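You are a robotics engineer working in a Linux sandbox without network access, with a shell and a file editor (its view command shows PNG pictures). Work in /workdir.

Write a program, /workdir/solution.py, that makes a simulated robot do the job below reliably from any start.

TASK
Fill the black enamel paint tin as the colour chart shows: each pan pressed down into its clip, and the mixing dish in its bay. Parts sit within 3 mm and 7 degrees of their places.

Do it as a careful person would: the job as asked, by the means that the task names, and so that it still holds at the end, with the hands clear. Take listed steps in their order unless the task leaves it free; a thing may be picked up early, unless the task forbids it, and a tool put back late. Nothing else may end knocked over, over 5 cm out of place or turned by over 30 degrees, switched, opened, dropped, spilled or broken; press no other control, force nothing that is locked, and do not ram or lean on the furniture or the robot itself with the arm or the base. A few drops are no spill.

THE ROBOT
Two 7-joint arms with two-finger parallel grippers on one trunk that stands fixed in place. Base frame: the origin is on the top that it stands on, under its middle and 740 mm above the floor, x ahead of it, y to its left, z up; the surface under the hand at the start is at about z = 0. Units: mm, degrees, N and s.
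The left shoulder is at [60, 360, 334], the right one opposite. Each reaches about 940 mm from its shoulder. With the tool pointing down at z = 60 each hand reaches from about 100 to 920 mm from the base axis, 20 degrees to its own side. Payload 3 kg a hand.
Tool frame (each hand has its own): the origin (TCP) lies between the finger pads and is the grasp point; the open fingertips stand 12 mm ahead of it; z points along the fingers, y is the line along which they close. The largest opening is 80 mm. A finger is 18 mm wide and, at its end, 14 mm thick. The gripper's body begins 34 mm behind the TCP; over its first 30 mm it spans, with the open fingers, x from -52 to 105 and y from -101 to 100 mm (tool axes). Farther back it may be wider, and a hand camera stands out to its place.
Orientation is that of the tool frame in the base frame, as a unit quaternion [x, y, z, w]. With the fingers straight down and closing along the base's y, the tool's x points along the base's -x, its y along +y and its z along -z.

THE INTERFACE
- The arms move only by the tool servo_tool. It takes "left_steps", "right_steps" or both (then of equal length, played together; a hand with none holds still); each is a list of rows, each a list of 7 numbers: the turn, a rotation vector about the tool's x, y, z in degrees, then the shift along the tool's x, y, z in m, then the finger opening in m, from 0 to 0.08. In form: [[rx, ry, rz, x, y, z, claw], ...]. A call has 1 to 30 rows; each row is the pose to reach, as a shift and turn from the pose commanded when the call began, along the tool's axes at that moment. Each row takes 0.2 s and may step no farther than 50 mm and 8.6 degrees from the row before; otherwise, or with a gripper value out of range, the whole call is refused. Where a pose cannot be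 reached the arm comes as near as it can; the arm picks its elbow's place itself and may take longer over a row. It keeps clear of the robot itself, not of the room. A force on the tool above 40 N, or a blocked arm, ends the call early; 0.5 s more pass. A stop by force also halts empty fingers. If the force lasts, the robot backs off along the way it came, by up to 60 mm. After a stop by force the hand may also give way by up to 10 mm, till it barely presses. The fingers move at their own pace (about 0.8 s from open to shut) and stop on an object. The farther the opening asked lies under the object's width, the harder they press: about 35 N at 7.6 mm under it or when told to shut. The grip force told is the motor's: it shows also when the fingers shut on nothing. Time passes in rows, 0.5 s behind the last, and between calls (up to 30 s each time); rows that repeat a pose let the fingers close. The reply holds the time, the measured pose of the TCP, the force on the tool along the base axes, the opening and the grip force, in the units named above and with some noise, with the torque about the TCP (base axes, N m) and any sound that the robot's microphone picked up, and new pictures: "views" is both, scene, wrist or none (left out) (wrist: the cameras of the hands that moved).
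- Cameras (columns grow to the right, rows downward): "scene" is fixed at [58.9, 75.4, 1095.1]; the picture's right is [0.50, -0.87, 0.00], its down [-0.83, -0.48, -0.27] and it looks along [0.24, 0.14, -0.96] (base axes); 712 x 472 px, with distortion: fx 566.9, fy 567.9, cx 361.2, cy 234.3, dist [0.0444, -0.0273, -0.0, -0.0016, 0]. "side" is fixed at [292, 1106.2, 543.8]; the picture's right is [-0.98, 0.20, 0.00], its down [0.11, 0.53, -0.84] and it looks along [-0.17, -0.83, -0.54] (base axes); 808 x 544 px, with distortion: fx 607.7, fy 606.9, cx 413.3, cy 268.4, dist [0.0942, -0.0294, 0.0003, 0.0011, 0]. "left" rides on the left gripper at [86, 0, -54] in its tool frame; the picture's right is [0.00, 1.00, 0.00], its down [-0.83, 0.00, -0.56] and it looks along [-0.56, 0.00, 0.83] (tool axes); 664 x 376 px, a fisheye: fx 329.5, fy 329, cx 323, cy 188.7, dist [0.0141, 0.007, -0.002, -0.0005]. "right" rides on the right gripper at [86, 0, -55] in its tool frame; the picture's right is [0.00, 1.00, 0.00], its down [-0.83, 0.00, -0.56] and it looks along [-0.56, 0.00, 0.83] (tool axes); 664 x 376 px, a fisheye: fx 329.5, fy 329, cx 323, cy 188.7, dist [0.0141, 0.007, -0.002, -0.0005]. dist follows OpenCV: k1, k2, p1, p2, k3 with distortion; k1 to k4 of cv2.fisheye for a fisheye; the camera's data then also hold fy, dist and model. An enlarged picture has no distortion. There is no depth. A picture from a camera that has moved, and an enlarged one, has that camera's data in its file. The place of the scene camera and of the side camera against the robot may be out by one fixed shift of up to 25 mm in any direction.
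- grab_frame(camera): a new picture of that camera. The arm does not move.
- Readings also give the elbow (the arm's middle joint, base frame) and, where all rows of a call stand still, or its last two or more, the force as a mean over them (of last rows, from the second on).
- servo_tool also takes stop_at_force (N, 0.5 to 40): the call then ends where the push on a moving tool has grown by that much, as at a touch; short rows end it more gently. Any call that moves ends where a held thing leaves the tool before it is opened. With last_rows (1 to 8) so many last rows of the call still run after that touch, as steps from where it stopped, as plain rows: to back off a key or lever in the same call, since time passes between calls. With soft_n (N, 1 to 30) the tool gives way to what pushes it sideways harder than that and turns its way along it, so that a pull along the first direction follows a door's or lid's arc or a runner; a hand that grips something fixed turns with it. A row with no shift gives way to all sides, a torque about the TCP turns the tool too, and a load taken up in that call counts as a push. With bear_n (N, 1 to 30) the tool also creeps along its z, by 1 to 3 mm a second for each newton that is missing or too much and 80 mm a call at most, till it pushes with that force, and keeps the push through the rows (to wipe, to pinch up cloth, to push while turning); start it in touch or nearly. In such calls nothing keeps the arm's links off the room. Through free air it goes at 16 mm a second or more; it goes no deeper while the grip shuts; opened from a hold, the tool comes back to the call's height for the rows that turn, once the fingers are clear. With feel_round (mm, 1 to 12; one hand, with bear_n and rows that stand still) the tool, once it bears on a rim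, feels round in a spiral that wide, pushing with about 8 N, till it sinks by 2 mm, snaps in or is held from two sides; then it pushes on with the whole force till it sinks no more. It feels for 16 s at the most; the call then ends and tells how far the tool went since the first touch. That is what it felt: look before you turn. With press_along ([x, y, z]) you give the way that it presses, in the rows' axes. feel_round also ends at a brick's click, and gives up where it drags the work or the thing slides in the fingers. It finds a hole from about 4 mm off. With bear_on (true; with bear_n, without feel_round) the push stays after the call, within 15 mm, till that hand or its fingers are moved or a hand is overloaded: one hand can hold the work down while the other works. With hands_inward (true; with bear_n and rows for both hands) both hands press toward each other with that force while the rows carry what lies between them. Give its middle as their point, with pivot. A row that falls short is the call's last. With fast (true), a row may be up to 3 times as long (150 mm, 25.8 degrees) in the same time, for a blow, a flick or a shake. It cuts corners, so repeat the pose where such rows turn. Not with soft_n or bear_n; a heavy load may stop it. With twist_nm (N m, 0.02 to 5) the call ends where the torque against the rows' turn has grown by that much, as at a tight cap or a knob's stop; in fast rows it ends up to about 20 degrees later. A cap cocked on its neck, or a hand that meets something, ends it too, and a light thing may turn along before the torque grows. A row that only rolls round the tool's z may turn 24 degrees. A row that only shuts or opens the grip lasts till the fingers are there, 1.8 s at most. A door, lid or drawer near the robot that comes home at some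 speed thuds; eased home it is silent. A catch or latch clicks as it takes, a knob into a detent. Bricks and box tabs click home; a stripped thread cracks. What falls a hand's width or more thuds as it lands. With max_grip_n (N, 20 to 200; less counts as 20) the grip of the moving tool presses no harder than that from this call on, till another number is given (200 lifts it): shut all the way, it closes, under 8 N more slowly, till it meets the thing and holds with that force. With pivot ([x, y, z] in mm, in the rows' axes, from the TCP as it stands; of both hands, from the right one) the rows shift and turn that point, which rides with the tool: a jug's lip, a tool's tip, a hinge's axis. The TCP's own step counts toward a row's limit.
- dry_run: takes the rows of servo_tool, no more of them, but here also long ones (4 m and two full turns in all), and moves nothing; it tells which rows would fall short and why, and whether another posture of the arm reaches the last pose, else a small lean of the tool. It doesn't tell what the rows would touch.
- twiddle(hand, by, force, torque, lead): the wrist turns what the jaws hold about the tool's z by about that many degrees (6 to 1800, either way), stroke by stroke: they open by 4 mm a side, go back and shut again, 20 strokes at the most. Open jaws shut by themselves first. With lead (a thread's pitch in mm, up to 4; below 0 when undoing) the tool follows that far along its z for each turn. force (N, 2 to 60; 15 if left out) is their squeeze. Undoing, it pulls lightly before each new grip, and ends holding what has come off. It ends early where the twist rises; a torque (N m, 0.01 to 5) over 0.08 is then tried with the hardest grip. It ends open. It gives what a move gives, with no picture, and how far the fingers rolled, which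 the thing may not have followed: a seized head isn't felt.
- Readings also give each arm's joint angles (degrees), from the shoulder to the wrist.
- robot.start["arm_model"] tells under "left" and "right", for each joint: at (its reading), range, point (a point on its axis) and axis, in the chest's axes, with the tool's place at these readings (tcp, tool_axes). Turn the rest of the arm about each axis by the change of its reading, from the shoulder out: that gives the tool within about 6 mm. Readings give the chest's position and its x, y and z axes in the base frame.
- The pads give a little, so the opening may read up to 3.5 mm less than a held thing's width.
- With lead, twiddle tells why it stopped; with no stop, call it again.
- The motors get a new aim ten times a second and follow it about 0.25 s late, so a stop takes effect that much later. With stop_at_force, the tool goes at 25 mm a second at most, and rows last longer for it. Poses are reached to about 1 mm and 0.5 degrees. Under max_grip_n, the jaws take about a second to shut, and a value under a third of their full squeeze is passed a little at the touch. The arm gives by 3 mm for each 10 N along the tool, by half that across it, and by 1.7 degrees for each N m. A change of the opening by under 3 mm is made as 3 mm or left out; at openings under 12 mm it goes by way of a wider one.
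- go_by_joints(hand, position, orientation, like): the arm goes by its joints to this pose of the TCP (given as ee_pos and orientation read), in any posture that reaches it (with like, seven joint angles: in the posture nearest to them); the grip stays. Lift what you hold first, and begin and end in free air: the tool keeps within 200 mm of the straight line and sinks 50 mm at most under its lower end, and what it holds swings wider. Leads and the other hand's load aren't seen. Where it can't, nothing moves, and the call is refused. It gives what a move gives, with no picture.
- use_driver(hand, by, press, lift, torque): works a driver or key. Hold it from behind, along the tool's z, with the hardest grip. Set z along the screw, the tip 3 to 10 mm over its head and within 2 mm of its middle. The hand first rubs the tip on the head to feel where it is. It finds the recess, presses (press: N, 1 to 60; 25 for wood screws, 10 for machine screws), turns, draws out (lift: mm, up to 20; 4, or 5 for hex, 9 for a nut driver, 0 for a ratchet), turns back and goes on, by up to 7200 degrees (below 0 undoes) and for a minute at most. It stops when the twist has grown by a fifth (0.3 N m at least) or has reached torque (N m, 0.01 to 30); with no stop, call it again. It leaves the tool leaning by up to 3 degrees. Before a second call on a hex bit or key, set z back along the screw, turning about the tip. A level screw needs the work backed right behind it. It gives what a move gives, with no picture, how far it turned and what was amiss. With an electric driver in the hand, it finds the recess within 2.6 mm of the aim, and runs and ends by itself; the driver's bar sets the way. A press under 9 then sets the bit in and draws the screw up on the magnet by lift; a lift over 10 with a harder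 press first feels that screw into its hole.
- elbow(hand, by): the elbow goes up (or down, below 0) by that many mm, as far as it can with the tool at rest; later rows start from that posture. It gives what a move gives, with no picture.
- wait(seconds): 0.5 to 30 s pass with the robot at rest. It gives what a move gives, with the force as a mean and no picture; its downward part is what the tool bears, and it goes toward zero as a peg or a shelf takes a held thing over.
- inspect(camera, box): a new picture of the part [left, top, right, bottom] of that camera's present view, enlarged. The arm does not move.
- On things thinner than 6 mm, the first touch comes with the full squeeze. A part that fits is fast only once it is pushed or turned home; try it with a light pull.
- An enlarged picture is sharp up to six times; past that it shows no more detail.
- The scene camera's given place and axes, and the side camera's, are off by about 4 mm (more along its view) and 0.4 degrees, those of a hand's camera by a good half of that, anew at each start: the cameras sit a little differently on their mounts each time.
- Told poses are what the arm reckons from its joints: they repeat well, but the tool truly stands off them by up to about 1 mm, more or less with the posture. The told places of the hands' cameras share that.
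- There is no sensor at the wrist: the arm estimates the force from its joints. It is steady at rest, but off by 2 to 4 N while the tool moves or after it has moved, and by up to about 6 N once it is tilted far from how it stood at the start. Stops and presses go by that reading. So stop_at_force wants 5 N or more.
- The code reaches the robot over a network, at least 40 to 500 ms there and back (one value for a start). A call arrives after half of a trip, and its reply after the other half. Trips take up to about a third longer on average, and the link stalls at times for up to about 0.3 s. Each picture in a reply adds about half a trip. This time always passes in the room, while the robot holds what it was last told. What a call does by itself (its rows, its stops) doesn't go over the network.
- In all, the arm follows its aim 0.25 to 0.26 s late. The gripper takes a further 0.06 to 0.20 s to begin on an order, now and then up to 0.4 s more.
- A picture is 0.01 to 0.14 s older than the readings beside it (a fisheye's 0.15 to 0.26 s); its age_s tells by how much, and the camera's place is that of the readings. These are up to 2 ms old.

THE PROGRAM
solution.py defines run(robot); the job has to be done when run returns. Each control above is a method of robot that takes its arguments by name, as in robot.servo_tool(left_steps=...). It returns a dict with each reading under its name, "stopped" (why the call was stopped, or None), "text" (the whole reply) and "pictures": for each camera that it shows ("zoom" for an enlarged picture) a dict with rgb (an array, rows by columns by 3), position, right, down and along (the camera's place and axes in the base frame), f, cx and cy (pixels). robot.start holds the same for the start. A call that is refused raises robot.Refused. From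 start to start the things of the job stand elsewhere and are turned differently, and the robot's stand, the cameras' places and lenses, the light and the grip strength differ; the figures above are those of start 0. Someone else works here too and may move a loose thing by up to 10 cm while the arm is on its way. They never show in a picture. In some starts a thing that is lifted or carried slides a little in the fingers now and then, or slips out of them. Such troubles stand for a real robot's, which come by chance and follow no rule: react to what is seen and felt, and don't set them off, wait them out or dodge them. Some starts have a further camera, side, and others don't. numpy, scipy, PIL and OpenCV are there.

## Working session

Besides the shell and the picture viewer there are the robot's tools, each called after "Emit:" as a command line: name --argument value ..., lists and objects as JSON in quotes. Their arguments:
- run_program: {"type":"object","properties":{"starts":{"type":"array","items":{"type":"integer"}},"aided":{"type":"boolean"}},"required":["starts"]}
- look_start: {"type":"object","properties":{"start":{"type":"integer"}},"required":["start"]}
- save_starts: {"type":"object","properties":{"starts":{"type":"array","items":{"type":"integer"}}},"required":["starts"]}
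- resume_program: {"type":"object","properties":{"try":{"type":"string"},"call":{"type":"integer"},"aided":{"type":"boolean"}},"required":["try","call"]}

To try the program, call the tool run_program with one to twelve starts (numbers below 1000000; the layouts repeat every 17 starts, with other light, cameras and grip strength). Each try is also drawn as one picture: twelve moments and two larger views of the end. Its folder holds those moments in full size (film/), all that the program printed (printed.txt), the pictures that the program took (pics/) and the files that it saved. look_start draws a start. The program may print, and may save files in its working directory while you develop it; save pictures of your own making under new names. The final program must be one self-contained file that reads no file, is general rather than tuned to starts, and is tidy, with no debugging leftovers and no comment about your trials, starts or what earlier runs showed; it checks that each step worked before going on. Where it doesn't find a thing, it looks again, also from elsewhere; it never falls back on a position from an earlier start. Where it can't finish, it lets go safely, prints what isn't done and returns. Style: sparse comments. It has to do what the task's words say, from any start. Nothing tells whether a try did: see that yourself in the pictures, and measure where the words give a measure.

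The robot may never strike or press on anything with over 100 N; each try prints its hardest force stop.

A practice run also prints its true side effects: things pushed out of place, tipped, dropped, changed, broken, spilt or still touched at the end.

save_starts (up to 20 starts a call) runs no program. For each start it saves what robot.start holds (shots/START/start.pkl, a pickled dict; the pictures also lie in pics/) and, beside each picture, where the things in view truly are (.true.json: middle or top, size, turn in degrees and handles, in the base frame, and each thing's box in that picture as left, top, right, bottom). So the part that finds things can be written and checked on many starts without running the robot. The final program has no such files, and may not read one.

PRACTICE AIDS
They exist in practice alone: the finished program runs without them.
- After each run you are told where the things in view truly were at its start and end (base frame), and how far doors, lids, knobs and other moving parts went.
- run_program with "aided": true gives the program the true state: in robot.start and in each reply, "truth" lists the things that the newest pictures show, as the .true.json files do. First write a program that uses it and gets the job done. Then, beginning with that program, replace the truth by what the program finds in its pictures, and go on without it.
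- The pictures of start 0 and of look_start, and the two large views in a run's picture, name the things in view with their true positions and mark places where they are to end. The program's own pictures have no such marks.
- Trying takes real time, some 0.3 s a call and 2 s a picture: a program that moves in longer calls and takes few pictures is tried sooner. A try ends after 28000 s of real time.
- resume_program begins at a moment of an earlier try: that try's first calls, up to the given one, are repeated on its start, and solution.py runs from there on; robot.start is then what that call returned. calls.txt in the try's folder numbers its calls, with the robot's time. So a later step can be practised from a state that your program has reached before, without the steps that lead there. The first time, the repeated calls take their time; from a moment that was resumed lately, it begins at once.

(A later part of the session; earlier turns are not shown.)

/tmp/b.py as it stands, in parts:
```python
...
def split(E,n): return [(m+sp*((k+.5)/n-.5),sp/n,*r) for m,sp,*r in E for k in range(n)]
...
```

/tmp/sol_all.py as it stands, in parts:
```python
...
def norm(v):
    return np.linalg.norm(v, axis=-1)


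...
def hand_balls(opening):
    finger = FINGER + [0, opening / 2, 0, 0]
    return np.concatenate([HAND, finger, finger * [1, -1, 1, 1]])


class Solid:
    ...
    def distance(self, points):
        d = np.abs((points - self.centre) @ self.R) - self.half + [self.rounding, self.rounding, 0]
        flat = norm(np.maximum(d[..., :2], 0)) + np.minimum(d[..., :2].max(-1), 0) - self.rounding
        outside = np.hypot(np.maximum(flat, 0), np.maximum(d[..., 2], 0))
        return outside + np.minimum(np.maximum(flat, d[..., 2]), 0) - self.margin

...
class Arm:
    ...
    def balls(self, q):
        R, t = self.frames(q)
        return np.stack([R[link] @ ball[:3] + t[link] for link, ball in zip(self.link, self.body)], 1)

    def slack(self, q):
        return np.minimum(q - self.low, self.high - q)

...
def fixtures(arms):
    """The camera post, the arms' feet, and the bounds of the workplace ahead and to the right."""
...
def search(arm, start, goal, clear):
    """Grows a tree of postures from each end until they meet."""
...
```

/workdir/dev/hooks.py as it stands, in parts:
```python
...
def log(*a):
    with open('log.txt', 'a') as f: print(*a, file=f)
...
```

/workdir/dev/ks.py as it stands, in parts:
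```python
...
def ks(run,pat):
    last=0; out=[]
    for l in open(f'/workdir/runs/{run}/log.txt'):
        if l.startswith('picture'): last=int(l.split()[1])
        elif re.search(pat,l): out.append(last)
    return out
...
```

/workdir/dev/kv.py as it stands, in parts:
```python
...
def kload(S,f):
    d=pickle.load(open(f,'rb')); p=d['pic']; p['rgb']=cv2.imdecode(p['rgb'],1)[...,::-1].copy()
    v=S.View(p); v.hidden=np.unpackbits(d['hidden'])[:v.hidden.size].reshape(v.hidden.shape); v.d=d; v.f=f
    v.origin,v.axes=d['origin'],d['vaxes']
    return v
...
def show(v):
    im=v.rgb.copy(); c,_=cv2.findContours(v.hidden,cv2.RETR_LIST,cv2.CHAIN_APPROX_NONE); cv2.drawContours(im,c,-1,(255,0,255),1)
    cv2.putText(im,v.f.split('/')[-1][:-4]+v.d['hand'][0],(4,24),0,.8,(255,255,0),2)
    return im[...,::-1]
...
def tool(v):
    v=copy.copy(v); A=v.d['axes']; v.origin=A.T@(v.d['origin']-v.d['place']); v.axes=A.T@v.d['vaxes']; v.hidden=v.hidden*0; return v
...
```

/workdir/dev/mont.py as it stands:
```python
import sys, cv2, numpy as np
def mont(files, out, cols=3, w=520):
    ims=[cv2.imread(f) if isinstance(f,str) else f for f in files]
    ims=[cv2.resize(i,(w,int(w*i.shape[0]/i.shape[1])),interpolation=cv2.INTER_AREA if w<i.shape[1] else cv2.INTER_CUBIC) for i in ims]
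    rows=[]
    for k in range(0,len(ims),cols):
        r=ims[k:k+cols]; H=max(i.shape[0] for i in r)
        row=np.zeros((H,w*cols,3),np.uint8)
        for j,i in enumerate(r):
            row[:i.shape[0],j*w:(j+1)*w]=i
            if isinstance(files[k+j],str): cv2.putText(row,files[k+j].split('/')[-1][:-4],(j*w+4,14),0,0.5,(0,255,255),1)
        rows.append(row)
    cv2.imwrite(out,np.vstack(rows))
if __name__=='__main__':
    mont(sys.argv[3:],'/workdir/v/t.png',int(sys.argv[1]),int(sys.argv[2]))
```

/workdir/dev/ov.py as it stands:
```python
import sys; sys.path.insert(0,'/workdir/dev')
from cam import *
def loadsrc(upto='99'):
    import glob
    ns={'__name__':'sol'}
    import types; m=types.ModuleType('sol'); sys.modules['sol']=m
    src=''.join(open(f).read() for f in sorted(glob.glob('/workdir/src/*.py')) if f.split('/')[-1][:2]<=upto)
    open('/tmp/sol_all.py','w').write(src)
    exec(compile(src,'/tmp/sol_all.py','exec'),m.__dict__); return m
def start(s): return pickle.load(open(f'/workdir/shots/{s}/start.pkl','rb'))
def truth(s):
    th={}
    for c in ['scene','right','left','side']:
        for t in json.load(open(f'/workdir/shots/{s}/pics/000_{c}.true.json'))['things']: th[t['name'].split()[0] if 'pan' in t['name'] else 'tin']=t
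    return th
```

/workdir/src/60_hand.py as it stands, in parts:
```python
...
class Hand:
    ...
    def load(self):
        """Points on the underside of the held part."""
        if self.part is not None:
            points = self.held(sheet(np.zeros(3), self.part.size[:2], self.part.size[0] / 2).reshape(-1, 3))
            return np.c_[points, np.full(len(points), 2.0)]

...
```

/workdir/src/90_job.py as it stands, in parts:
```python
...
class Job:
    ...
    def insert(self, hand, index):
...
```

View /workdir/v/t.png

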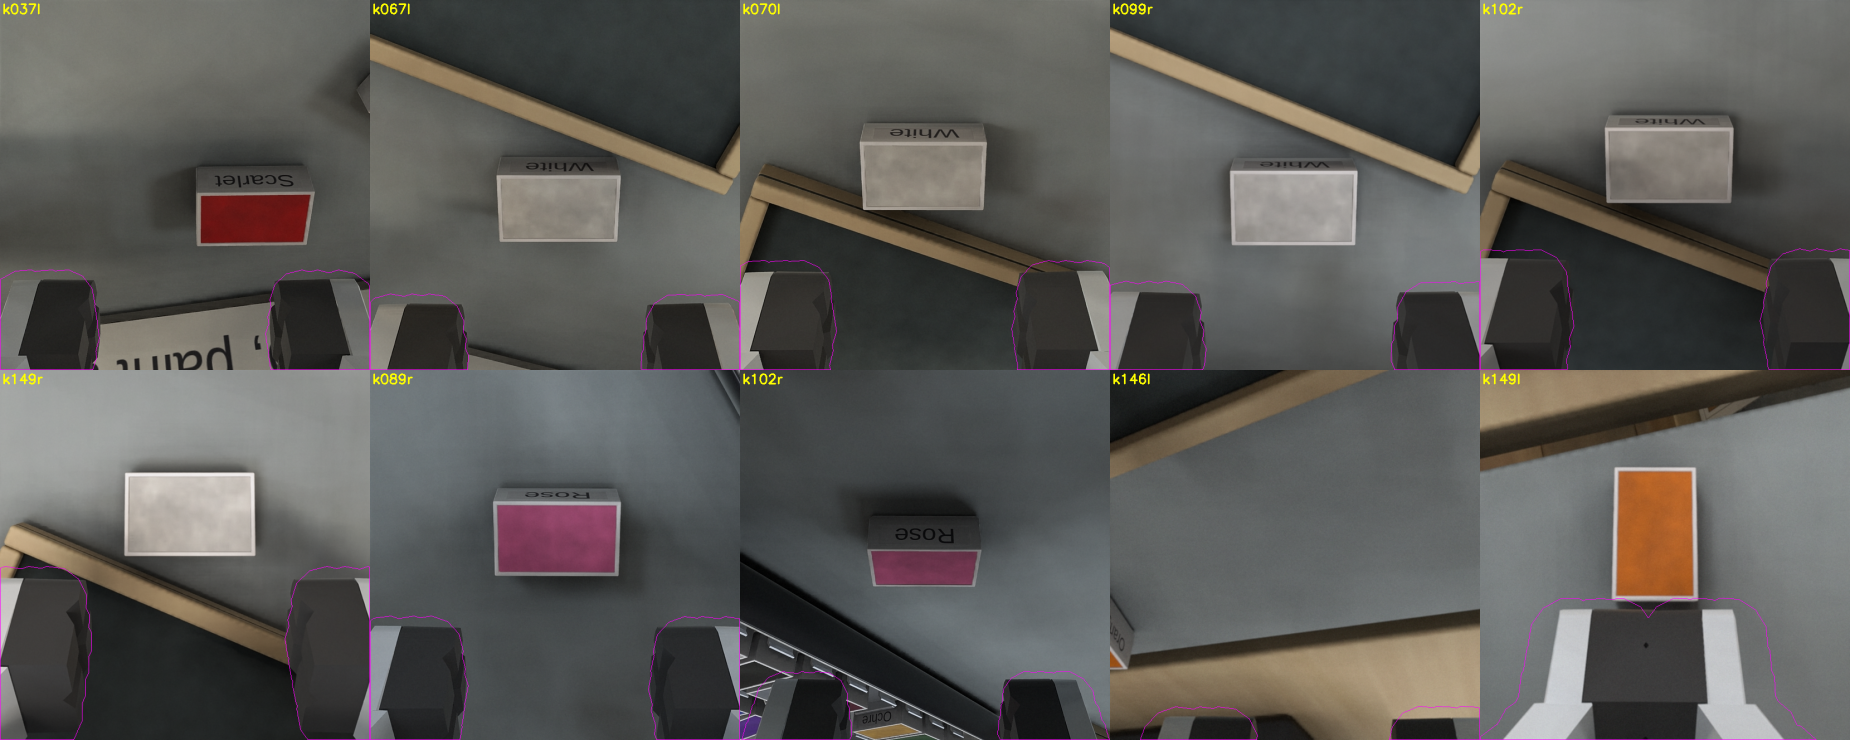

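```bash
cd /workdir; cat > dev/ins.py <<'E'
# ins.py RUN...: one line per insertion
import sys,re
def nums(s): return [float(x) for x in re.findall(r'-?\d+\.?\d*(?:e-?\d+)?',s.replace('float64',''))]
for run in sys.argv[1:]:
    print('--',run); cur=''; k=0
    for l in open(f'/workdir/runs/{run}/log.txt'):
        if l.startswith('picture'): k=int(l.split()[1])
        elif l.startswith('=='):
            if 'S' in cur: print(cur)
            w=l.split(); n=nums(l); cur=f'{w[1][:3]} {w[2]:>2} {w[3][0]} L{n[2]:.0f} k{k+1}'
        elif l.startswith('sight'): n=nums(l); cur+=f' pz{n[9]-n[6]:.1f}'
        elif l.startswith('lens'): print(l.strip())
        elif l.startswith('tin ['): n=nums(l); cur+=f' | tz{n[2]:.1f} m{n[5]}' if cur.count('|')<3 else ''
        elif l.startswith('seat'): n=nums(l); cur+=f' S{n[-1]:.1f}'
        elif l.startswith('press'): n=nums(l); cur+=f' P{n[2]:.1f}'
        elif l.startswith('TROUBLE'): cur+=' !'+l[12:30].strip()
    if 'S' in cur: print(cur)
E
python3 dev/ins.py 011_start9 011_start6 | cut -c1-170;  python3 dev/ins.py 011_start14 | cut -c1-170 | head -22
```

```text
-- 011_start9
lens right [ 1.5   0.63 -0.41]
lens left [1.34 1.11 1.71]
dir  5 l L10 k37 pz-1.2 | tz-0.6 m0.55 S0.8 P1.5
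dir  7 l L10 k40 pz-1.7 | tz-0.6 m0.53 S0.4 P1.3
dir  8 l L10 k43 pz-1.8 | tz-0.9 m0.63 S0.9 P1.6
dir  9 l L10 k46 pz-1.7 | tz-0.2 m0.61 S3.5 S0.8 P0.9
dir 12 l L10 k49 pz-1.0 | tz-1.5 m0.6 S3.2 S1.6 P2.3 !pan is not down in
dir 10 l L10 k54 pz-1.5 | tz-0.3 m0.58 S0.3 P1.0
dir 13 l L10 k60 pz-1.5 | tz-1.9 m0.62 S1.8 S1.8 P2.6 !pan is not down in
dir 14 l L0 k65 pz-1.5 | tz-1.6 m0.56 S1.4 P1.9 !pan is not down in
dir  2 r L0 k70 pz-1.3 | tz-0.8 m0.63 S1.6 S0.5 P-0.7
dir  4 r L10 k79 pz-1.2 | tz-1.4 m0.63 S1.2 P2.8 !pan is not down in
dir 15 r L10 k84 pz-0.5 | tz-0.9 m0.61 S0.7 P1.3
dir  0 l L40 k113 pz-0.3 | tz-0.8 m0.68 S2.3 S2.3 P2.7 !pan is not down in
dir 11 l L50 k141 pz-1.0 | tz-0.1 m0.64 S3.1 S2.2 P1.9 !pan is not down in
-- 011_start6
lens right [-1.39 -0.29  1.91]
lens left [ 2.16  0.87 -0.03]
dir  2 l L10 k40 pz-1.0 | tz-0.4 m0.59 S0.9 P1.5
dir  4 l L10 k43 pz-1.2 | tz0.3 m0.62 S0.1 P0.8
dir  9 l L10 k46 pz-1.4 | tz0.1 m0.62 S0.2 P0.9
dir 11 l L10 k52 pz-1.3 | tz-0.2 m0.58 S0.6 P1.3
dir 12 l L10 k55 pz-1.7 | tz-0.1 m0.65 S0.3 P1.2
dir  5 r L30 k73 pz-1.2 | tz-0.8 m0.73 S2.1 S2.0 P2.5 !pan is not down in
dir 13 r L-20 k83 pz-1.6 | tz-0.4 m0.53 S3.3 S1.8 P1.6
dir 14 r L30 k86 pz-2.0 | tz-0.8 m0.75 S2.1 S2.1 P2.4 !pan is not down in
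dir  0 l L20 k91 pz-0.7 | tz-0.6 m0.58 S2.0 S2.0 P2.5 !pan is not down in
dir  3 l L40 k99 pz-0.7 | tz1.1 m0.7 S1.0 P1.4
dir  6 l L50 k105 pz-0.7 | tz-0.7 m0.73 S4.5 S3.4 | tz-0.1 m0.74 S3.6 S2.8 | tz-1.2 m0.74 S4.8 S3.9 S3.9 S3.5 S4.7 S4.0 S4.3 S3.1 S4.4 S4.5 S3.7 S3.3 !part does not go i
dir  6 l L30 k146 pz-0.6 | tz-0.3 m0.73 S2.1 S2.4 P2.4 !pan is not down in
dir  1 l L10 k170 pz-1.4 | tz-0.6 m0.6 S1.0 P2.0 !pan is not down in
dir  7 l L30 k182 pz-1.2 | tz-0.7 m0.67 S2.3 S2.3 P2.7 !pan is not down in
-- 011_start14
lens right [-1.67  1.97 -0.49]
lens left [ 2.03  0.17 -2.35]
dir  4 r L0 k64 pz-2.0 | tz-0.1 m0.55 S-0.4 P0.2
dir  6 r L0 k67 pz-1.3 | tz-1.1 m0.56 S3.1 S0.8 P-1.7
dir 11 r L10 k70 pz-2.1 | tz-0.9 m0.59 S1.1 P1.3
dir  9 r L10 k73 pz-1.8 | tz-1.5 m0.63 S1.4 P2.0 !pan is not down in
dir 12 r L0 k81 pz-1.5 | tz-0.9 m0.57 S2.4 S0.6 P-2.3 !pan is not down in
dir 14 r L0 k86 pz-1.7 | tz-0.9 m0.56 S1.4 P1.0
dir  2 r L20 k92 pz-2.0 | tz-1.1 m0.65 S2.2 S1.7 P-0.6
dir  5 r L0 k98 pz-1.9 | tz-1.2 m0.51 S25.1 S24.1 | tz-0.8 m0.51 S23.7 S23.7 | tz-0.1 m0.51 S22.9 S23.1 S24.2 S24.2 S23.5 S23.3 S23.8 S23.7 S24.1 S24.0 S24.1 S24.1 !part 
dir  5 r L0 k118 pz-1.3 | tz-1.4 m0.52 S25.0 S24.6 | tz-0.6 m0.5 S17.7 S18.0 | tz-1.0 m0.54 S18.2 S18.4 S18.5 S18.5 S18.4 S18.2 S19.2 S19.2 S18.3 S18.3 S17.9 S17.9 !part 
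dir  5 r L0 k138 pz-1.8 | tz-1.0 m0.56 S18.1 S18.0 | tz-1.1 m0.53 S18.3 S18.1 | tz-1.3 m0.53 S18.3 S18.2 S18.3 S18.3 S18.2 S18.1 S17.9 S17.9 S18.2 S18.2 S18.2 S18.2 !part
dir  5 r L0 k158 pz-1.5 | tz-1.1 m0.53 S19.3 S19.3 | tz-0.9 m0.54 S19.0 S19.1 | tz-0.8 m0.54 S18.9 S18.8 S19.0 S19.0 S19.1 S19.1 S19.5 S19.4 S19.2 S19.1 S19.4 S19.2 !part
dir  5 r L-20 k178 pz-1.2 | tz-1.3 m0.55 S19.2 S19.4 | tz-0.9 m0.54 S19.1 S19.1 | tz-0.9 m0.54 S18.9 S18.7 S18.9 S18.8 S18.9 S18.8 S19.1 S19.0 S18.8 S18.8 S18.8 S19.1 !pa
dir  5 r L0 k198 pz-1.5 | tz-1.0 m0.54 S18.4 S18.5 | tz-0.9 m0.53 S18.1 S18.3 | tz-1.3 m0.54 S18.5 S18.6 S18.5 S18.5 S19.3 S19.2 S18.5 S18.4 S18.6 S18.3 S18.3 S18.3 !part
dir  5 r L-20 k218 pz-1.8 | tz-1.4 m0.55 S18.4 S18.4 | tz-0.9 m0.53 S18.0 S18.1 | tz-1.0 m0.55 S18.1 S18.1 S18.1 S18.0 S17.9 S17.9 S18.3 S18.3 S17.7 S17.6 S17.7 S17.7 !pa
dir  5 r L20 k238 pz-1.5 | tz-0.7 m0.6 S17.9 S17.8 | tz-0.8 m0.6 S18.0 S18.1 | tz-0.8 m0.59 S18.2 S18.2 S18.1 S18.1 S17.6 S17.6 S18.0 S17.9 S18.1 S18.1 S18.1 S18.0 !part 
dir  5 r L20 k258 pz-1.3 | tz-0.8 m0.59 S18.1 S18.0 | tz-1.0 m0.6 S18.1 S18.0 | tz-0.6 m0.6 S17.6 S17.6 S18.2 S18.1 S17.9 S18.1 S18.0 S17.9 S18.0 S18.1 S18.3 S18.3 !part 
dir  5 r L40 k278 pz-1.3 | tz-0.3 m0.63 S17.9 S17.8 | tz-0.9 m0.64 S18.4 S18.4 | tz-0.6 m0.65 S18.2 S18.2 S18.0 S17.9 S18.3 S18.3 S18.0 S18.0 S18.1 S17.9 S17.8 S17.8 !par
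dir  5 r L-20 k299 pz-1.4 | tz-1.5 m0.56 S18.6 S18.4 | tz-0.8 m0.54 S17.8 S17.8 | tz-1.4 m0.54 S18.2 S18.1 S18.4 S18.2 S17.9 S17.9 S18.2 S18.1 S18.1 S18.0 S18.1 S18.1 !pa
dir  5 r L-20 k319 pz-1.4 | tz-1.7 m0.54 S19.0 S18.9 | tz-0.7 m0.53 S18.1 S18.0 | tz-1.0 m0.54 S18.1 S17.9 S18.0 S18.0 S18.1 S18.1 S18.2 S18.2 S18.1 S18.0 S18.2 S18.1 !pa
```

```bash
cd /workdir; awk '/^picture 69 /{f=1} f&&n<14{print;n++}' runs/011_start14/log.txt | sed 's/stopped in row/row/;s/the force on the tool changed by as much as was asked; the commanded pose now lies on the row.s line//' | cut -c1-190; python3 - <<'E'
import sys; sys.path.insert(0,'dev')
from kv import *
S=loadsrc('30')
L=[(14,68),(14,69),(14,71),(14,82),(14,83),(14,85),(14,99),(9,71),(9,80),(9,83)]
mont([show(kload(S,f'/workdir/runs/011_start{s}/k{k:03d}.pkl')) for s,k in L],'v/t.png',5,400)
E
```

```text
picture 69 right zoom
    360.8 r [322.7 336.4  42.9] w 28.9 F [-2.7, 1.5, -1.3]  
    364.7 r [322.5 337.   28.8] w 28.9 F [-1.4, -1.3, 1.3] row 16 (right hand): , as far along as the tool got 
seat 6 (0, 0) 8 [-0.47  0.26  3.08]
    367.1 r [322.6 336.8  26.5] w 28.9 F [-6.4, -6.8, 15.7]  
seat 6 (0, 0) 22 [-0.37  0.06  0.78]
    369.0 r [322.7 336.6  26.6] w 34.8 F [-0.9, 1.1, 0.0]  
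    370.3 r [322.8 337.1  29.6] w 34.8 F [-1.1, 0.4, -1.3]  
    371.5 r [322.6 337.1  29.5] w 28.9 F [-1.7, 1.1, -1.1]  
    372.6 r [323.5 335.8  35.5] w 28.9 F [-0.8, 1.2, -2.1]  
    376.6 r [322.8 336.8  29.2] w 28.9 F [-6.9, -7.0, 16.2]  
press [-0.18  0.09 -1.73]
    377.7 r [322.8 336.9  29.1] w 28.9 F [-4.6, -0.4, 4.1]  
    379.1 r [323.3 335.8  63.5] w 28.9 F [-0.8, -0.8, -1.8]  
```

View /workdir/v/t.png

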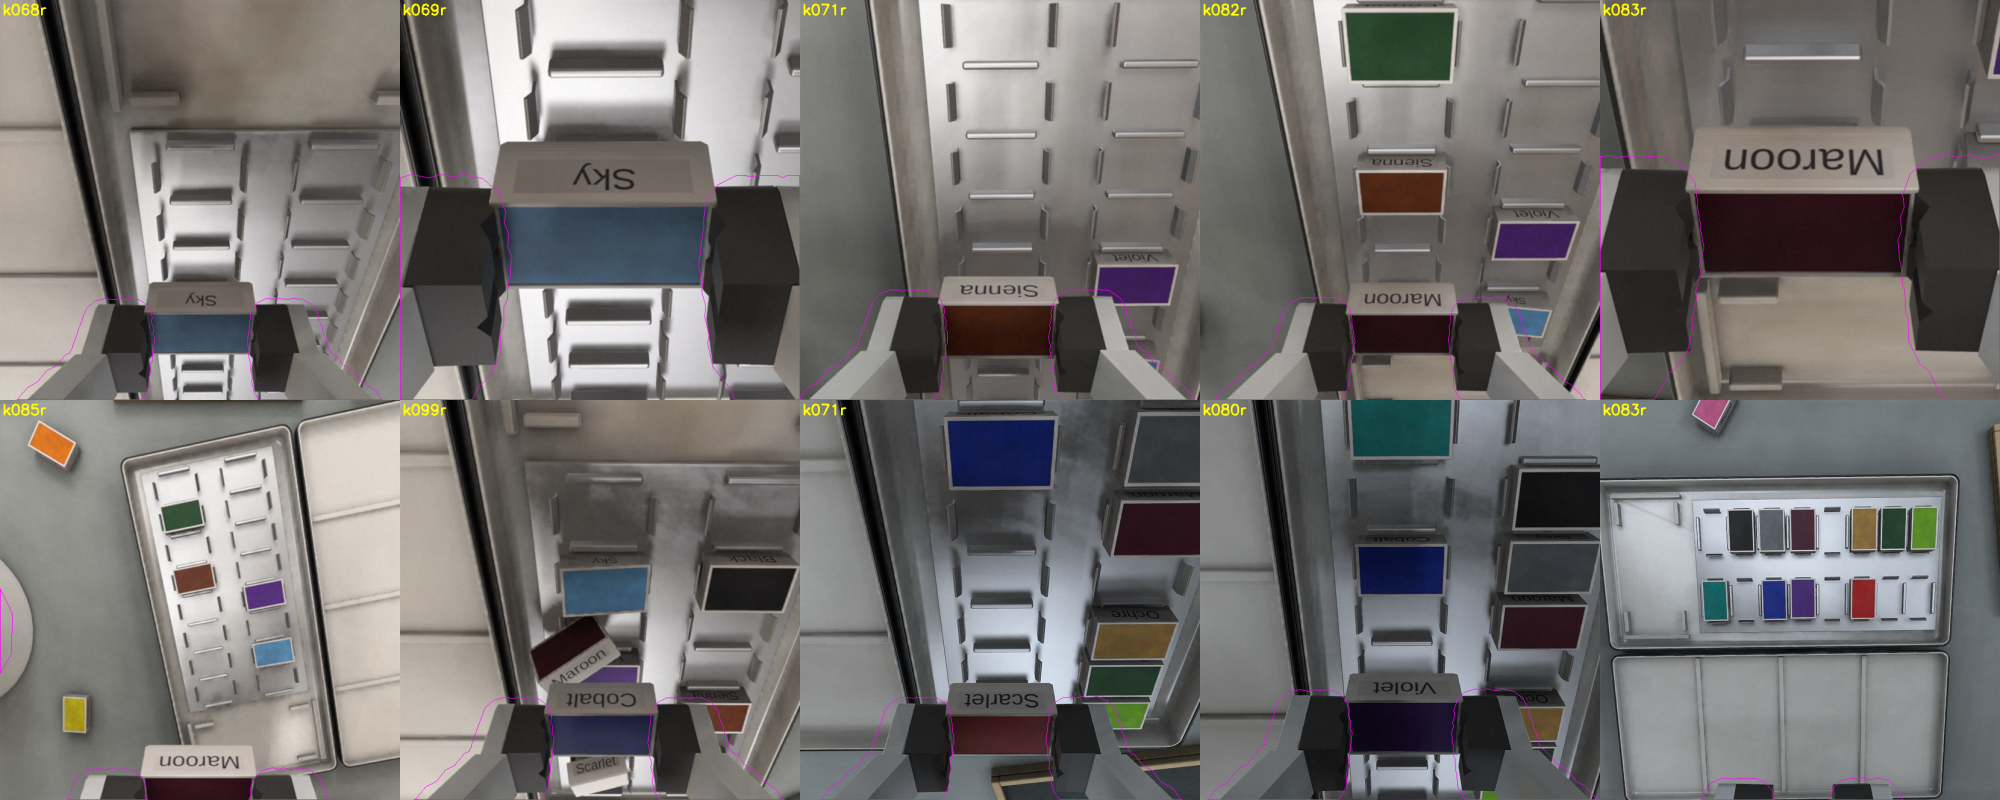

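```bash
cd /workdir; cat > dev/t_ref.py <<'E'
import sys,re,glob; sys.path.insert(0,'dev')
from kv import *
np.set_printoptions(suppress=True,linewidth=200)
S=loadsrc('60'); st=start(0)
arms={h:S.Arm(h,st['arm_model'][h],np.array(st['chest position'])) for h in ('left','right')}
FX=S.fixtures(arms.values()); NAMES=['pfoot','pneck','pplate','pole','W','W']+[h+n for h in 'LR' for n in ('f1','f2','f3','f4')]
def comp(h,q,oq=S.PARK):
    a=arms[h]; m=arms['left' if h=='right' else 'right']; q=np.array([q],float); (p,),(R,)=a.tool(q); hb=S.hand_balls(34)
    c=np.r_[a.balls(q)[0],p+hb[:,:3]@R.T]; r=np.r_[a.body[:,3],hb[:,3]]; L=np.r_[a.link,np.full(len(hb),7)]; out=[]
    def nm(i): return f'L{L[i]}'+(str(hb[i-len(a.link),:3].round().astype(int)) if L[i]==7 else '')
    for n,f in zip(NAMES,FX):
        if n=='W': continue
        d=np.where(L>2,f.distance(c)-r,999); out.append((round(d.min()),n,nm(d.argmin())))
    mb=m.balls(np.array([oq],float))[0]; d=S.norm(c[:,None]-mb)-r[:,None]-m.body[:,3]; i,j=np.unravel_index(d.argmin(),d.shape); out.append((round(d.min()),f'mateL{m.link[j]}',nm(i)))
    for sel,oth,n in (((L>=5),(L<=2),'self'),((L==7),(L>2)&(np.r_[a.body[:,2],np.full(len(hb),2000)]<950),'fore')):
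        d=np.where(sel[:,None]&oth,S.norm(c[:,None]-c)-r[:,None]-r,999); i,j=np.unravel_index(d.argmin(),d.shape); out.append((round(d.min()),n+f'L{L[j]}',nm(i)))
    return p.round(),sorted(out)[:2],a.slack(q).min().round()
if __name__=='__main__':
  seen=[]; ok=[]
  for run in sys.argv[1:]:
   for d in glob.glob(f'runs/{run}*'):
    for l in open(d+'/log.txt'):
        if l.startswith('refused'):
            h=l.split()[1]; q=np.array(re.search(r'\[(.*?)\]',l)[1].split(),float)
            if not any(h==a and np.abs(q-b).max()<9 for a,b in seen): seen.append((h,q)); print(d[-3:],h[0],q,*comp(h,q),l.split(']')[1].strip()[:18])
    for f in glob.glob(d+'/k*.pkl'):
        k=pickle.load(open(f,'rb')); h=k['hand']; q=k['joints'][h]
        if not any(h==a and np.abs(q-b).max()<5 for a,b,_ in ok): ok.append((h,q,comp(h,q,k['joints']['left' if h=='right' else 'right'])))
  print('reached:')
  for h,q,c in sorted(ok,key=lambda o:o[2][1][0][0])[:12]: print(h[0],q.round(),*c)
E
python3 dev/t_ref.py 011 | cut -c1-210
```

```text
rt6 r [  47.   12.  -19.  165. -148.  -15.   -8.] [ 160. -243.   61.] [(33, 'Rf2', 'L7[-10  93 -43]'), (44, 'selfL1', 'L7[  0  72 -92]')] 9.0 it found no way th
rt6 r [-11.  18.  62. 165. 145. -15. -98.] [ 167. -241.   61.] [(31, 'Rf2', 'L7[ 92   0 -69]'), (41, 'selfL1', 'L7[ 92   0 -69]')] 9.0 it found no way th
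rt6 l [ -85.   23.   36.  168. -128.   -5.   81.] [258. 364.  53.] [(15, 'Lf2', 'L7[ 92   0 -69]'), (37, 'selfL2', 'L6')] 6.0 it found no way th
rt6 l [ -49.  -10.  -22.  170. -123.  -22. -161.] [265. 506. 154.] [(28, 'selfL1', 'L5'), (83, 'Lf2', 'L7[-10  93 -43]')] 4.0 it found no way th
rt6 l [ -14.    4.   17.  165.   60.  -11. -149.] [421. 446. 110.] [(93, 'selfL2', 'L5'), (97, 'foreL5', 'L7[   0    0 -165]')] 9.0 it found no way th
rt6 l [-78.  27.  72. 161. 124. -20. -43.] [279. 402.  61.] [(58, 'Lf2', 'L7[ 10  93 -43]'), (68, 'selfL1', 'L7[   0   88 -108]')] 13.0 it found no way th
rt6 l [-136.   19.   65.  164.  146.  -13.  -77.] [120. 526.  60.] [(12, 'Lf3', 'L7[ 10  93 -43]'), (17, 'Lf2', 'L7[ 10  93 -43]')] 10.0 it found no way th
rt6 l [-141.   20.   72.  166.  136.  -14.  -64.] [115. 528.  61.] [(13, 'Lf3', 'L7[ 10  93 -43]'), (19, 'Lf2', 'L7[ 10  93 -43]')] 8.0 it found no way th
rt6 l [ -84.   34.   37.  168. -105.  -12.    7.] [305. 308.  75.] [(15, 'selfL1', 'L5'), (37, 'Lf2', 'L5')] 6.0 it found no way th
rt6 l [ -86.   17.    4.  164. -140.   -7.   11.] [159. 506.  35.] [(13, 'Lf2', 'L7[-10 -93 -43]'), (21, 'Lf3', 'L7[  0 -85 -52]')] 10.0 it found no way th
rt6 l [ -81.    3.   -9.  165. -155.  -20.   27.] [123. 518.  97.] [(10, 'Lf2', 'L7[-10 -93 -43]'), (22, 'selfL1', 'L7[  0 -80 -68]')] 9.0 it found no way th
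rt6 l [ -95.   10.    1.  165. -148.  -14.   16.] [122. 518.  67.] [(9, 'Lf3', 'L7[-10 -93 -43]'), (10, 'Lf2', 'L7[-10 -93 -43]')] 9.0 it found no way th
rt7 r [ 45.  65.  41.  79. -47.  34.   1.] [234. 399.  64.] [(10, 'Lf2', 'L7[  0  85 -52]'), (17, 'mateL1', 'L7[   0   88 -108]')] 34.0 it found no way th
rt7 r [ 51.  67.  39.  68. -42.  49.  -3.] [240. 403.  63.] [(16, 'Lf2', 'L7[  0  80 -68]'), (19, 'mateL1', 'L7[   0   88 -108]')] 32.0 it found no way th
rt7 r [  51.   58.   28.   88.  -30.   13. -188.] [237. 397.  70.] [(13, 'Lf2', 'L7[  0 -85 -52]'), (25, 'mateL1', 'L7[   0  -88 -108]')] 21.0 it found no way th
rt7 r [ 37.  74.  55.  77. -66.  42.   7.] [241. 398.  60.] [(16, 'Lf2', 'L7[  0  85 -52]'), (23, 'mateL1', 'L7[   0   88 -108]')] 25.0 it found no way th
rt7 r [  41.   65.   40.   85.  -55.   19. -174.] [245. 394.  64.] [(20, 'Lf2', 'L7[  0 -85 -52]'), (32, 'mateL1', 'L7[   0  -88 -108]')] 34.0 it found no way th
rt7 r [  48.   61.   28.   91.  -36.   -1. -185.] [245. 390.  59.] [(21, 'Lf2', 'L7[ 10 -93 -43]'), (43, 'mateL1', 'L7[   0  -88 -108]')] 24.0 it found no way th
rt7 r [  40.   66.   37.   87.  -63.    5. -167.] [246. 390.  64.] [(22, 'Lf2', 'L7[ 10 -93 -43]'), (44, 'mateL1', 'L7[   0  -88 -108]')] 33.0 it found no way th
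rt7 r [  48.   64.   26.   92.  -40.  -16. -183.] [240. 387.  61.] [(18, 'Lf2', 'L7[ 10 -93 -43]'), (37, 'Lf1', 'L7[-10 -93 -43]')] 17.0 it found no way th
rt7 r [ 83.  54.  -6.  85. 114.  18.  57.] [241. 380.  47.] [(19, 'Lf2', 'L7[ 10 -93 -43]'), (29, 'Lf1', 'L7[-10 -93 -43]')] 45.0 it found no way th
rt7 r [ 43.  61.  41.  81. -37.  37.  -7.] [251. 387.  90.] [(29, 'Lf2', 'L7[-10  93 -43]'), (39, 'mateL1', 'L7[  0  80 -68]')] 38.0 it found no way th
rt7 r [ 72.  16. -19. 136. -47.  -6. -69.] [350. 146. 178.] [(101, 'foreL5', 'L7[   0    0 -165]'), (157, 'selfL2', 'L5')] 27.0 it found no way th
rt7 r [ 99.  19. -40. 150. -70.  -7.  66.] [225.  40.  75.] [(56, 'pplate', 'L7[  0  80 -68]'), (94, 'pneck', 'L7[ 10  93 -43]')] 24.0 it found no way th
rt7 r [ 61.  17.  -4. 149. -71.   1. -18.] [226.  35.  63.] [(80, 'pplate', 'L7[  0  72 -92]'), (108, 'foreL5', 'L7[   0    0 -165]')] 25.0 it found no way th
rt7 r [ 81.  14. -23. 152. -71.  -2.  63.] [219.  28.  78.] [(49, 'pplate', 'L7[ 10  93 -43]'), (86, 'pneck', 'L7[ 10  93 -43]')] 22.0 it found no way th
rt7 l [ -37.   11.   -6.  164. -142.  -15.   16.] [234. 413.  66.] [(18, 'Lf2', 'L7[-10 -93 -43]'), (31, 'selfL1', 'L7[   0  -88 -108]')] 10.0 it found no way th
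rt7 l [ 50.  17. -22. 165. 138. -15. -13.] [239. 402.  67.] [(15, 'Lf2', 'L7[  0  85 -52]'), (21, 'selfL1', 'L7[   0   88 -108]')] 9.0 it found no way th
rt7 l [ 32.  10. -18. 165. 144. -11. -34.] [245. 404.  67.] [(22, 'Lf2', 'L7[  0  80 -68]'), (25, 'selfL1', 'L7[   0   88 -108]')] 9.0 it found no way th
rt7 l [ -23.    4.  -15.  163. -152.  -21.   31.] [239. 412.  98.] [(22, 'Lf2', 'L7[-10 -93 -43]'), (33, 'selfL1', 'L7[  0 -80 -68]')] 11.0 it found no way th
rt7 r [  33.   74.   54.   83.  -73.   28. -168.] [239. 396.  66.] [(15, 'Lf2', 'L7[  0 -85 -52]'), (28, 'mateL1', 'L7[   0  -88 -108]')] 25.0 it found no way th
rt7 r [  50.   67.   41.   68.  -43.   50. -183.] [238. 405.  72.] [(15, 'Lf2', 'L7[  0 -80 -68]'), (19, 'mateL1', 'L7[   0  -88 -108]')] 26.0 it found no way th
rt7 r [  44.   75.   55.   66.  -60.   56. -178.] [237. 407.  67.] [(14, 'Lf2', 'L7[  0 -80 -68]'), (18, 'mateL1', 'L7[   0  -88 -108]')] 24.0 it found no way th
rt7 l [ -25.    4.  -14.  163. -152.  -21. -148.] [238. 415.  98.] [(22, 'Lf2', 'L7[ 10  93 -43]'), (32, 'selfL1', 'L7[  0  80 -68]')] 11.0 it found no way th
rt7 l [-88.  20.  71. 163. 142. -15. -63.] [243. 419.  67.] [(28, 'Lf2', 'L7[ 10  93 -43]'), (38, 'selfL1', 'L7[   0   88 -108]')] 11.0 it found no way th
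rt7 l [ -38.   10.   -3.  164. -142.  -15. -162.] [241. 408.  69.] [(22, 'Lf2', 'L7[ 10  93 -43]'), (32, 'selfL1', 'L7[   0   88 -108]')] 10.0 it found no way th
rt7 l [  61.   17.  -74.  165. -146.  -11.   51.] [243. 405.  67.] [(19, 'Lf2', 'L7[  0 -80 -68]'), (23, 'selfL1', 'L7[   0  -88 -108]')] 9.0 it found no way th
rt7 l [  65.   18.  -80.  167. -137.  -12.   41.] [241. 399.  68.] [(17, 'Lf2', 'L7[  0 -80 -68]'), (21, 'selfL1', 'L7[   0  -88 -108]')] 7.0 it found no way th
rt7 l [  23.    9.   -5.  168.  133.  -11. -199.] [239. 402.  65.] [(16, 'Lf2', 'L7[  0 -80 -68]'), (20, 'selfL1', 'L7[   0  -88 -108]')] 6.0 it found no way th
rt7 r [  55.   58.   26.   81.  -25.   28. -190.] [240. 399.  70.] [(16, 'Lf2', 'L7[  0 -85 -52]'), (22, 'mateL1', 'L7[   0  -88 -108]')] 19.0 it found no way th
rt7 r [  44.   65.   42.   79.  -48.   34. -179.] [239. 400.  71.] [(15, 'Lf2', 'L7[  0 -85 -52]'), (22, 'mateL1', 'L7[   0  -88 -108]')] 30.0 it found no way th
t14 l [  -8.   16.  -29.  155. -130.  -22. -163.] [306. 431.  70.] [(86, 'foreL5', 'L7[   0    0 -165]'), (88, 'Lf2', 'L7[ 10  93 -43]')] 11.0 it found no way th
t14 l [-69.  21.  63. 158. 122. -22. -29.] [298. 446.  69.] [(86, 'Lf2', 'L7[ 10  93 -43]'), (86, 'foreL5', 'L7[   0    0 -165]')] 11.0 it found no way th
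t14 l [-54.  21.  63. 158. 122. -22. -14.] [312. 381.  69.] [(86, 'Lf2', 'L7[-10  93 -43]'), (86, 'foreL5', 'L7[   0    0 -165]')] 11.0 it found no way th
t14 l [  67.   13.   19.  163.  143.  -16. -177.] [138. 203.  60.] [(28, 'Lf3', 'L7[ 10 -93 -43]'), (36, 'Lf2', 'L7[ 10 -93 -43]')] 11.0 it found no way th
t14 l [ 83.  -8. -11. 167.  42.   5. -99.] [215.  14. 146.] [(78, 'pole', 'L5'), (88, 'selfL2', 'L5')] 7.0 it found no way th
t14 l [   3.   10.   60.  162.  150.  -22. -154.] [180. 222.  91.] [(26, 'selfL1', 'L7[ 92   0 -69]'), (28, 'Lf2', 'L7[ 92   0 -69]')] 11.0 it found no way th
t14 l [ 121.   19.  -58.  160. -112.  -19.   60.] [110. 100.  62.] [(37, 'pplate', 'L7[-45  -8 -55]'), (40, 'selfL1', 'L5')] 14.0 it found no way th
t14 l [ 61.  -8.  -0. 166. -86.  -8. -60.] [122.   9. 158.] [(58, 'pole', 'L7[  0  72 -92]'), (59, 'pplate', 'L7[-6 31 11]')] 8.0 it found no way th
t14 r [ 36.  61.  50.  89. -33.  44. -60.] [197. 345.  90.] [(35, 'mateL2', 'L5'), (43, 'Lf2', 'L7[-45   8 -55]')] 38.0 it found no way th
t14 r [ 43.  67.  47.  75. -28.  59. -94.] [197. 348.  60.] [(31, 'mateL2', 'L5'), (40, 'Lf2', 'L7[-45  -8 -55]')] 32.0 it found no way th
t14 r [ 37.  75.  59.  74. -43.  64. -87.] [197. 346.  56.] [(41, 'Lf2', 'L7[-45  -8 -55]'), (43, 'mateL2', 'L5')] 24.0 it found no way th
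t14 r [ 30.  74.  61.  87. -52.  49. -52.] [187. 344.  60.] [(31, 'Lf2', 'L7[-45   8 -55]'), (39, 'Lf1', 'L7[-8 31  8]')] 25.0 it found no way th
t14 r [  49.   77.   55.   57.  -40.   79. -119.] [184. 356.  57.] [(12, 'mateL2', 'L5'), (26, 'Lf2', 'L7[-45  -8 -55]')] 22.0 it found no way th
t14 r [ 43.  54.  39. 106.  30.   4.  93.] [196. 327.  49.] [(32, 'mateL2', 'L5'), (37, 'Lf1', 'L7[  6 -31  11]')] 26.0 it found no way th
t14 r [  74.   38.    5.  123.   -5.  -11. -184.] [169. 274.  63.] [(19, 'Lf3', 'L7[ 10 -93 -43]'), (20, 'Lf2', 'L7[ 10 -93 -43]')] 22.0 it found no way th
t14 r [  55.   42.   17.  111.  -91.    1. -111.] [164. 268.  58.] [(22, 'Lf3', 'L7[ 10 -93 -43]'), (26, 'Lf2', 'L7[ 10 -93 -43]')] 34.0 it found no way th
t14 r [  38.   41.   36.  120.  -67.   21. -121.] [176. 225.  55.] [(33, 'Lf2', 'L7[ 10 -93 -43]'), (35, 'Lf3', 'L7[ 10 -93 -43]')] 54.0 it found no way th
t14 r [ 78.  36.   3. 119.   3.   5.  -9.] [162. 275.  64.] [(10, 'Lf3', 'L7[-10  93 -43]'), (11, 'Lf2', 'L7[-10  93 -43]')] 38.0 it found no way th
t14 r [ 43.  44.  33. 113. -64.  17.  39.] [172. 274.  65.] [(12, 'Lf2', 'L7[-10  93 -43]'), (15, 'Lf3', 'L7[-10  93 -43]')] 50.0 it found no way th
t14 r [ 25.  59.  56. 112. -86.  34.  46.] [153. 273.  65.] [(11, 'Lf3', 'L7[-10  93 -43]'), (14, 'Lf2', 'L7[-10  93 -43]')] 40.0 it found no way th
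t14 r [  88.   30.   -5.  127.    4.   25. -126.] [131. 172.  36.] [(27, 'Lf2', 'L7[   0  -88 -108]'), (33, 'mateL2', 'L6')] 47.0 it found no way th
t14 r [62. 45. 13. 95. 25. 52. 58.] [182. 281.  63.] [(26, 'mateL2', 'L5'), (30, 'Lf2', 'L7[ 92   0 -69]')] 54.0 it found no way th
rt9 l [-61.  29.  78. 161. -71.  41.  -8.] [336. 213.  68.] [(25, 'selfL2', 'L5'), (131, 'foreL5', 'L7[   0    0 -165]')] 13.0 it found no way th
rt9 l [-65.  24.  76. 162. 127. -17. -29.] [284. 333.  68.] [(57, 'Lf2', 'L7[  0  80 -68]'), (61, 'selfL1', 'L7[   0   88 -108]')] 12.0 it found no way th
rt9 r [ 77.  33.   0. 117.   0.  31.  19.] [192. 214.  54.] [(32, 'Lf2', 'L7[-10  93 -43]'), (38, 'mateL1', 'L7[   0   88 -108]')] 57.0 it found no way th
rt9 r [  77.   33.    0.  117.   -0.   31. -161.] [192. 214.  54.] [(31, 'Lf2', 'L7[ 10 -93 -43]'), (38, 'mateL1', 'L7[   0  -88 -108]')] 48.0 it found no way th
rt9 r [  81.   31.   -4.  124.   -5.   16. -155.] [194. 215.  59.] [(35, 'Lf2', 'L7[ 10 -93 -43]'), (48, 'Lf3', 'L7[ 10 -93 -43]')] 49.0 it found no way th
rt9 r [ 36.  43.  42. 114. -45.  40.  48.] [186. 223.  63.] [(22, 'Lf2', 'L7[-10  93 -43]'), (30, 'mateL1', 'L7[   0   88 -108]')] 56.0 it found no way th
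rt9 r [ 36.  48.  44. 106. -37.  53.  40.] [192. 223.  59.] [(22, 'Lf2', 'L7[-10  93 -43]'), (25, 'mateL1', 'L7[   0   88 -108]')] 51.0 it found no way th
rt9 r [  36.   43.   42.  114.  -45.   40. -132.] [186. 223.  63.] [(22, 'Lf2', 'L7[ 10 -93 -43]'), (30, 'mateL1', 'L7[   0  -88 -108]')] 56.0 it found no way th
rt9 r [  39.   39.   36.  120.  -56.   28. -121.] [186. 214.  57.] [(33, 'Lf2', 'L7[ 10 -93 -43]'), (43, 'Lf3', 'L7[ 10 -93 -43]')] 54.0 it found no way th
rt9 r [  21.   57.   59.  112.  -65.   53. -123.] [197. 217.  59.] [(32, 'Lf2', 'L7[ 10 -93 -43]'), (39, 'mateL1', 'L7[   0  -88 -108]')] 42.0 it found no way th
rt9 r [  39.   53.   44.   96.  -30.   66. -145.] [186. 228.  59.] [(12, 'Lf2', 'L7[  0 -80 -68]'), (15, 'mateL1', 'L7[   0  -88 -108]')] 46.0 it found no way th
rt9 r [ 39.  53.  44.  96. -30.  66.  35.] [186. 228.  59.] [(12, 'Lf2', 'L7[  0  80 -68]'), (15, 'mateL1', 'L7[   0   88 -108]')] 46.0 it found no way th
rt9 r [  29.   64.   58.   94.  -46.   74. -137.] [196. 226.  56.] [(20, 'Lf2', 'L7[   0  -88 -108]'), (24, 'mateL1', 'L7[   0  -88 -108]')] 35.0 it found no way th
rt9 r [ 43.  59.  42.  83. -26.  80.  31.] [200. 232.  57.] [(18, 'Lf2', 'L7[  0  80 -68]'), (26, 'mateL1', 'L7[   0   88 -108]')] 40.0 it found no way th
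rt9 r [ 29.  64.  58.  94. -46.  74.  43.] [196. 226.  56.] [(20, 'Lf2', 'L7[   0   88 -108]'), (24, 'mateL1', 'L7[   0   88 -108]')] 35.0 it found no way th
rt9 r [ 35.  68.  56.  82. -39.  86.  38.] [194. 229.  56.] [(14, 'Lf2', 'L7[   0   88 -108]'), (22, 'mateL1', 'L7[   0   88 -108]')] 31.0 it found no way th
rt9 r [ 49.  67.  40.  67. -22.  95.  28.] [195. 237.  53.] [(12, 'Lf2', 'L7[  0  85 -52]'), (28, 'mateL1', 'L7[   0   88 -108]')] 32.0 it found no way th
rt9 r [ 43.  73.  52.  66. -33.  99.  33.] [199. 234.  54.] [(16, 'Lf2', 'L7[  0  85 -52]'), (31, 'mateL1', 'L7[   0   88 -108]')] 26.0 it found no way th
rt9 l [ -32.   28.   23.  162. -136.  -17. -176.] [202. 232.  57.] [(20, 'Lf2', 'L7[  0  80 -68]'), (28, 'selfL1', 'L7[   0   88 -108]')] 12.0 it found no way th
rt9 l [-59.  46.  76. 165. 124. -19. -51.] [202. 235.  57.] [(19, 'Lf2', 'L7[  0  80 -68]'), (27, 'selfL1', 'L7[   0   88 -108]')] 9.0 it found no way th
rt9 l [ -30.   20.   31.  165. -139.  -11. -162.] [198. 229.  61.] [(20, 'Lf2', 'L7[  0  80 -68]'), (23, 'selfL1', 'L7[   0   88 -108]')] 9.0 it found no way th
rt9 l [ 58.  13.  16. 163. 136. -16.  -5.] [187. 217.  61.] [(31, 'Lf2', 'L7[-10  93 -43]'), (42, 'Lf3', 'L7[-10  93 -43]')] 11.0 it found no way th
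rt9 l [  57.   13.   16.  163.  136.  -16. -185.] [190. 219.  61.] [(31, 'Lf2', 'L7[ 10 -93 -43]'), (42, 'Lf3', 'L7[ 10 -93 -43]')] 11.0 it found no way th
rt9 l [ -30.   20.   31.  165. -139.  -11.   17.] [198. 229.  61.] [(20, 'Lf2', 'L7[  0 -80 -68]'), (23, 'selfL1', 'L7[   0  -88 -108]')] 9.0 it found no way th
rt9 r [  79.   36.    0.  110.    0.   34. -101.] [179. 252.  62.] [(21, 'mateL2', 'L5'), (32, 'Lf2', 'L7[  0 -72 -92]')] 63.0 it found no way th
rt9 r [ 79.  36.  -0. 110.   0.  34.  79.] [179. 252.  62.] [(21, 'mateL2', 'L5'), (25, 'Lf2', 'L7[ 92   0 -69]')] 40.0 it found no way th
rt9 r [ 40.  47.  41. 108. -44.  43. -74.] [174. 247.  53.] [(24, 'mateL2', 'L6'), (28, 'Lf2', 'L7[  0 -72 -92]')] 52.0 it found no way th
rt9 r [ 49.  42.  31. 109. -33.  39. 100.] [175. 247.  55.] [(22, 'mateL2', 'L6'), (29, 'Lf2', 'L7[  0  72 -92]')] 19.0 it found no way th
rt9 r [ 27.  60.  58. 106. -64.  55. -65.] [174. 247.  54.] [(21, 'mateL2', 'L6'), (27, 'Lf2', 'L7[  0 -72 -92]')] 39.0 it found no way th
rt9 r [ 34.  50.  46. 107. -36.  44.  97.] [176. 248.  61.] [(33, 'Lf2', 'L7[ 92   0 -69]'), (42, 'mateL1', 'L7[ 92   0 -69]')] 22.0 it found no way th
reached:
l [ 74.  23.  11. 137.  17.  18.  92.] [  99. -143.   61.] [(18, 'pplate', 'L7[-10  93 -43]'), (23, 'pole', 'L5')] 26.0
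r [ 69.   1.  17. 132.  -2.  72.  -4.] [100.  61. 225.] [(20, 'pole', 'L5'), (64, 'mateL2', 'L6')] 42.0
r [  72.   63.   -0.   59.    0.   58. -128.] [296. 381.  67.] [(21, 'mateL2', 'L5'), (83, 'pole', 'L3')] 36.0
r [  99.   15.  -30.  161. -130.  -20.   -3.] [  49. -150.   61.] [(21, 'pneck', 'L7[ 10 -93 -43]'), (23, 'pplate', 'L7[ 10 -93 -43]')] 13.0
l [107.  59. -73. 167.  65.  82. -45.] [200. 350.  54.] [(22, 'pole', 'L3'), (36, 'Lf2', 'L7[ 92   0 -69]')] 7.0
r [ 37.  31.  45. 133. -38.  41.  18.] [100. 111.  61.] [(22, 'pole', 'L5'), (33, 'pplate', 'L7[ 92   0 -69]')] 41.0
l [ 97.  13. -25. 164. 146.  49.   9.] [137.  18.  50.] [(23, 'pplate', 'L7[ 10  72 -43]'), (32, 'pneck', 'L7[ 10  93 -43]')] 10.0
r [ 78.  33.   0. 120.  -0.  77.   0.] [139.  19.  50.] [(24, 'pplate', 'L7[ 10  72 -43]'), (35, 'pneck', 'L7[ 10  93 -43]')] 54.0
r [62. 45. 13. 94. 26. 52. 58.] [181. 286.  63.] [(24, 'mateL1', 'L7[ 92   0 -69]'), (27, 'Lf2', 'L7[ 92   0 -69]')] 54.0
r [ 85.  24.  -2. 130.  -1.  36.  -6.] [119. 135.  59.] [(25, 'mateL2', 'L6'), (28, 'pole', 'L5')] 44.0
r [  52.   78.   50.   52.  -52.   59. -191.] [252. 430.  69.] [(25, 'mateL1', 'L5'), (35, 'Lf2', 'L7[  0 -80 -68]')] 18.0
l [ 29.  18.  46. 154. -10.  15.  91.] [115. -43.  69.] [(26, 'pole', 'L7[ 92   0 -69]'), (26, 'pplate', 'L7[ 10  72 -43]')] 20.0
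```

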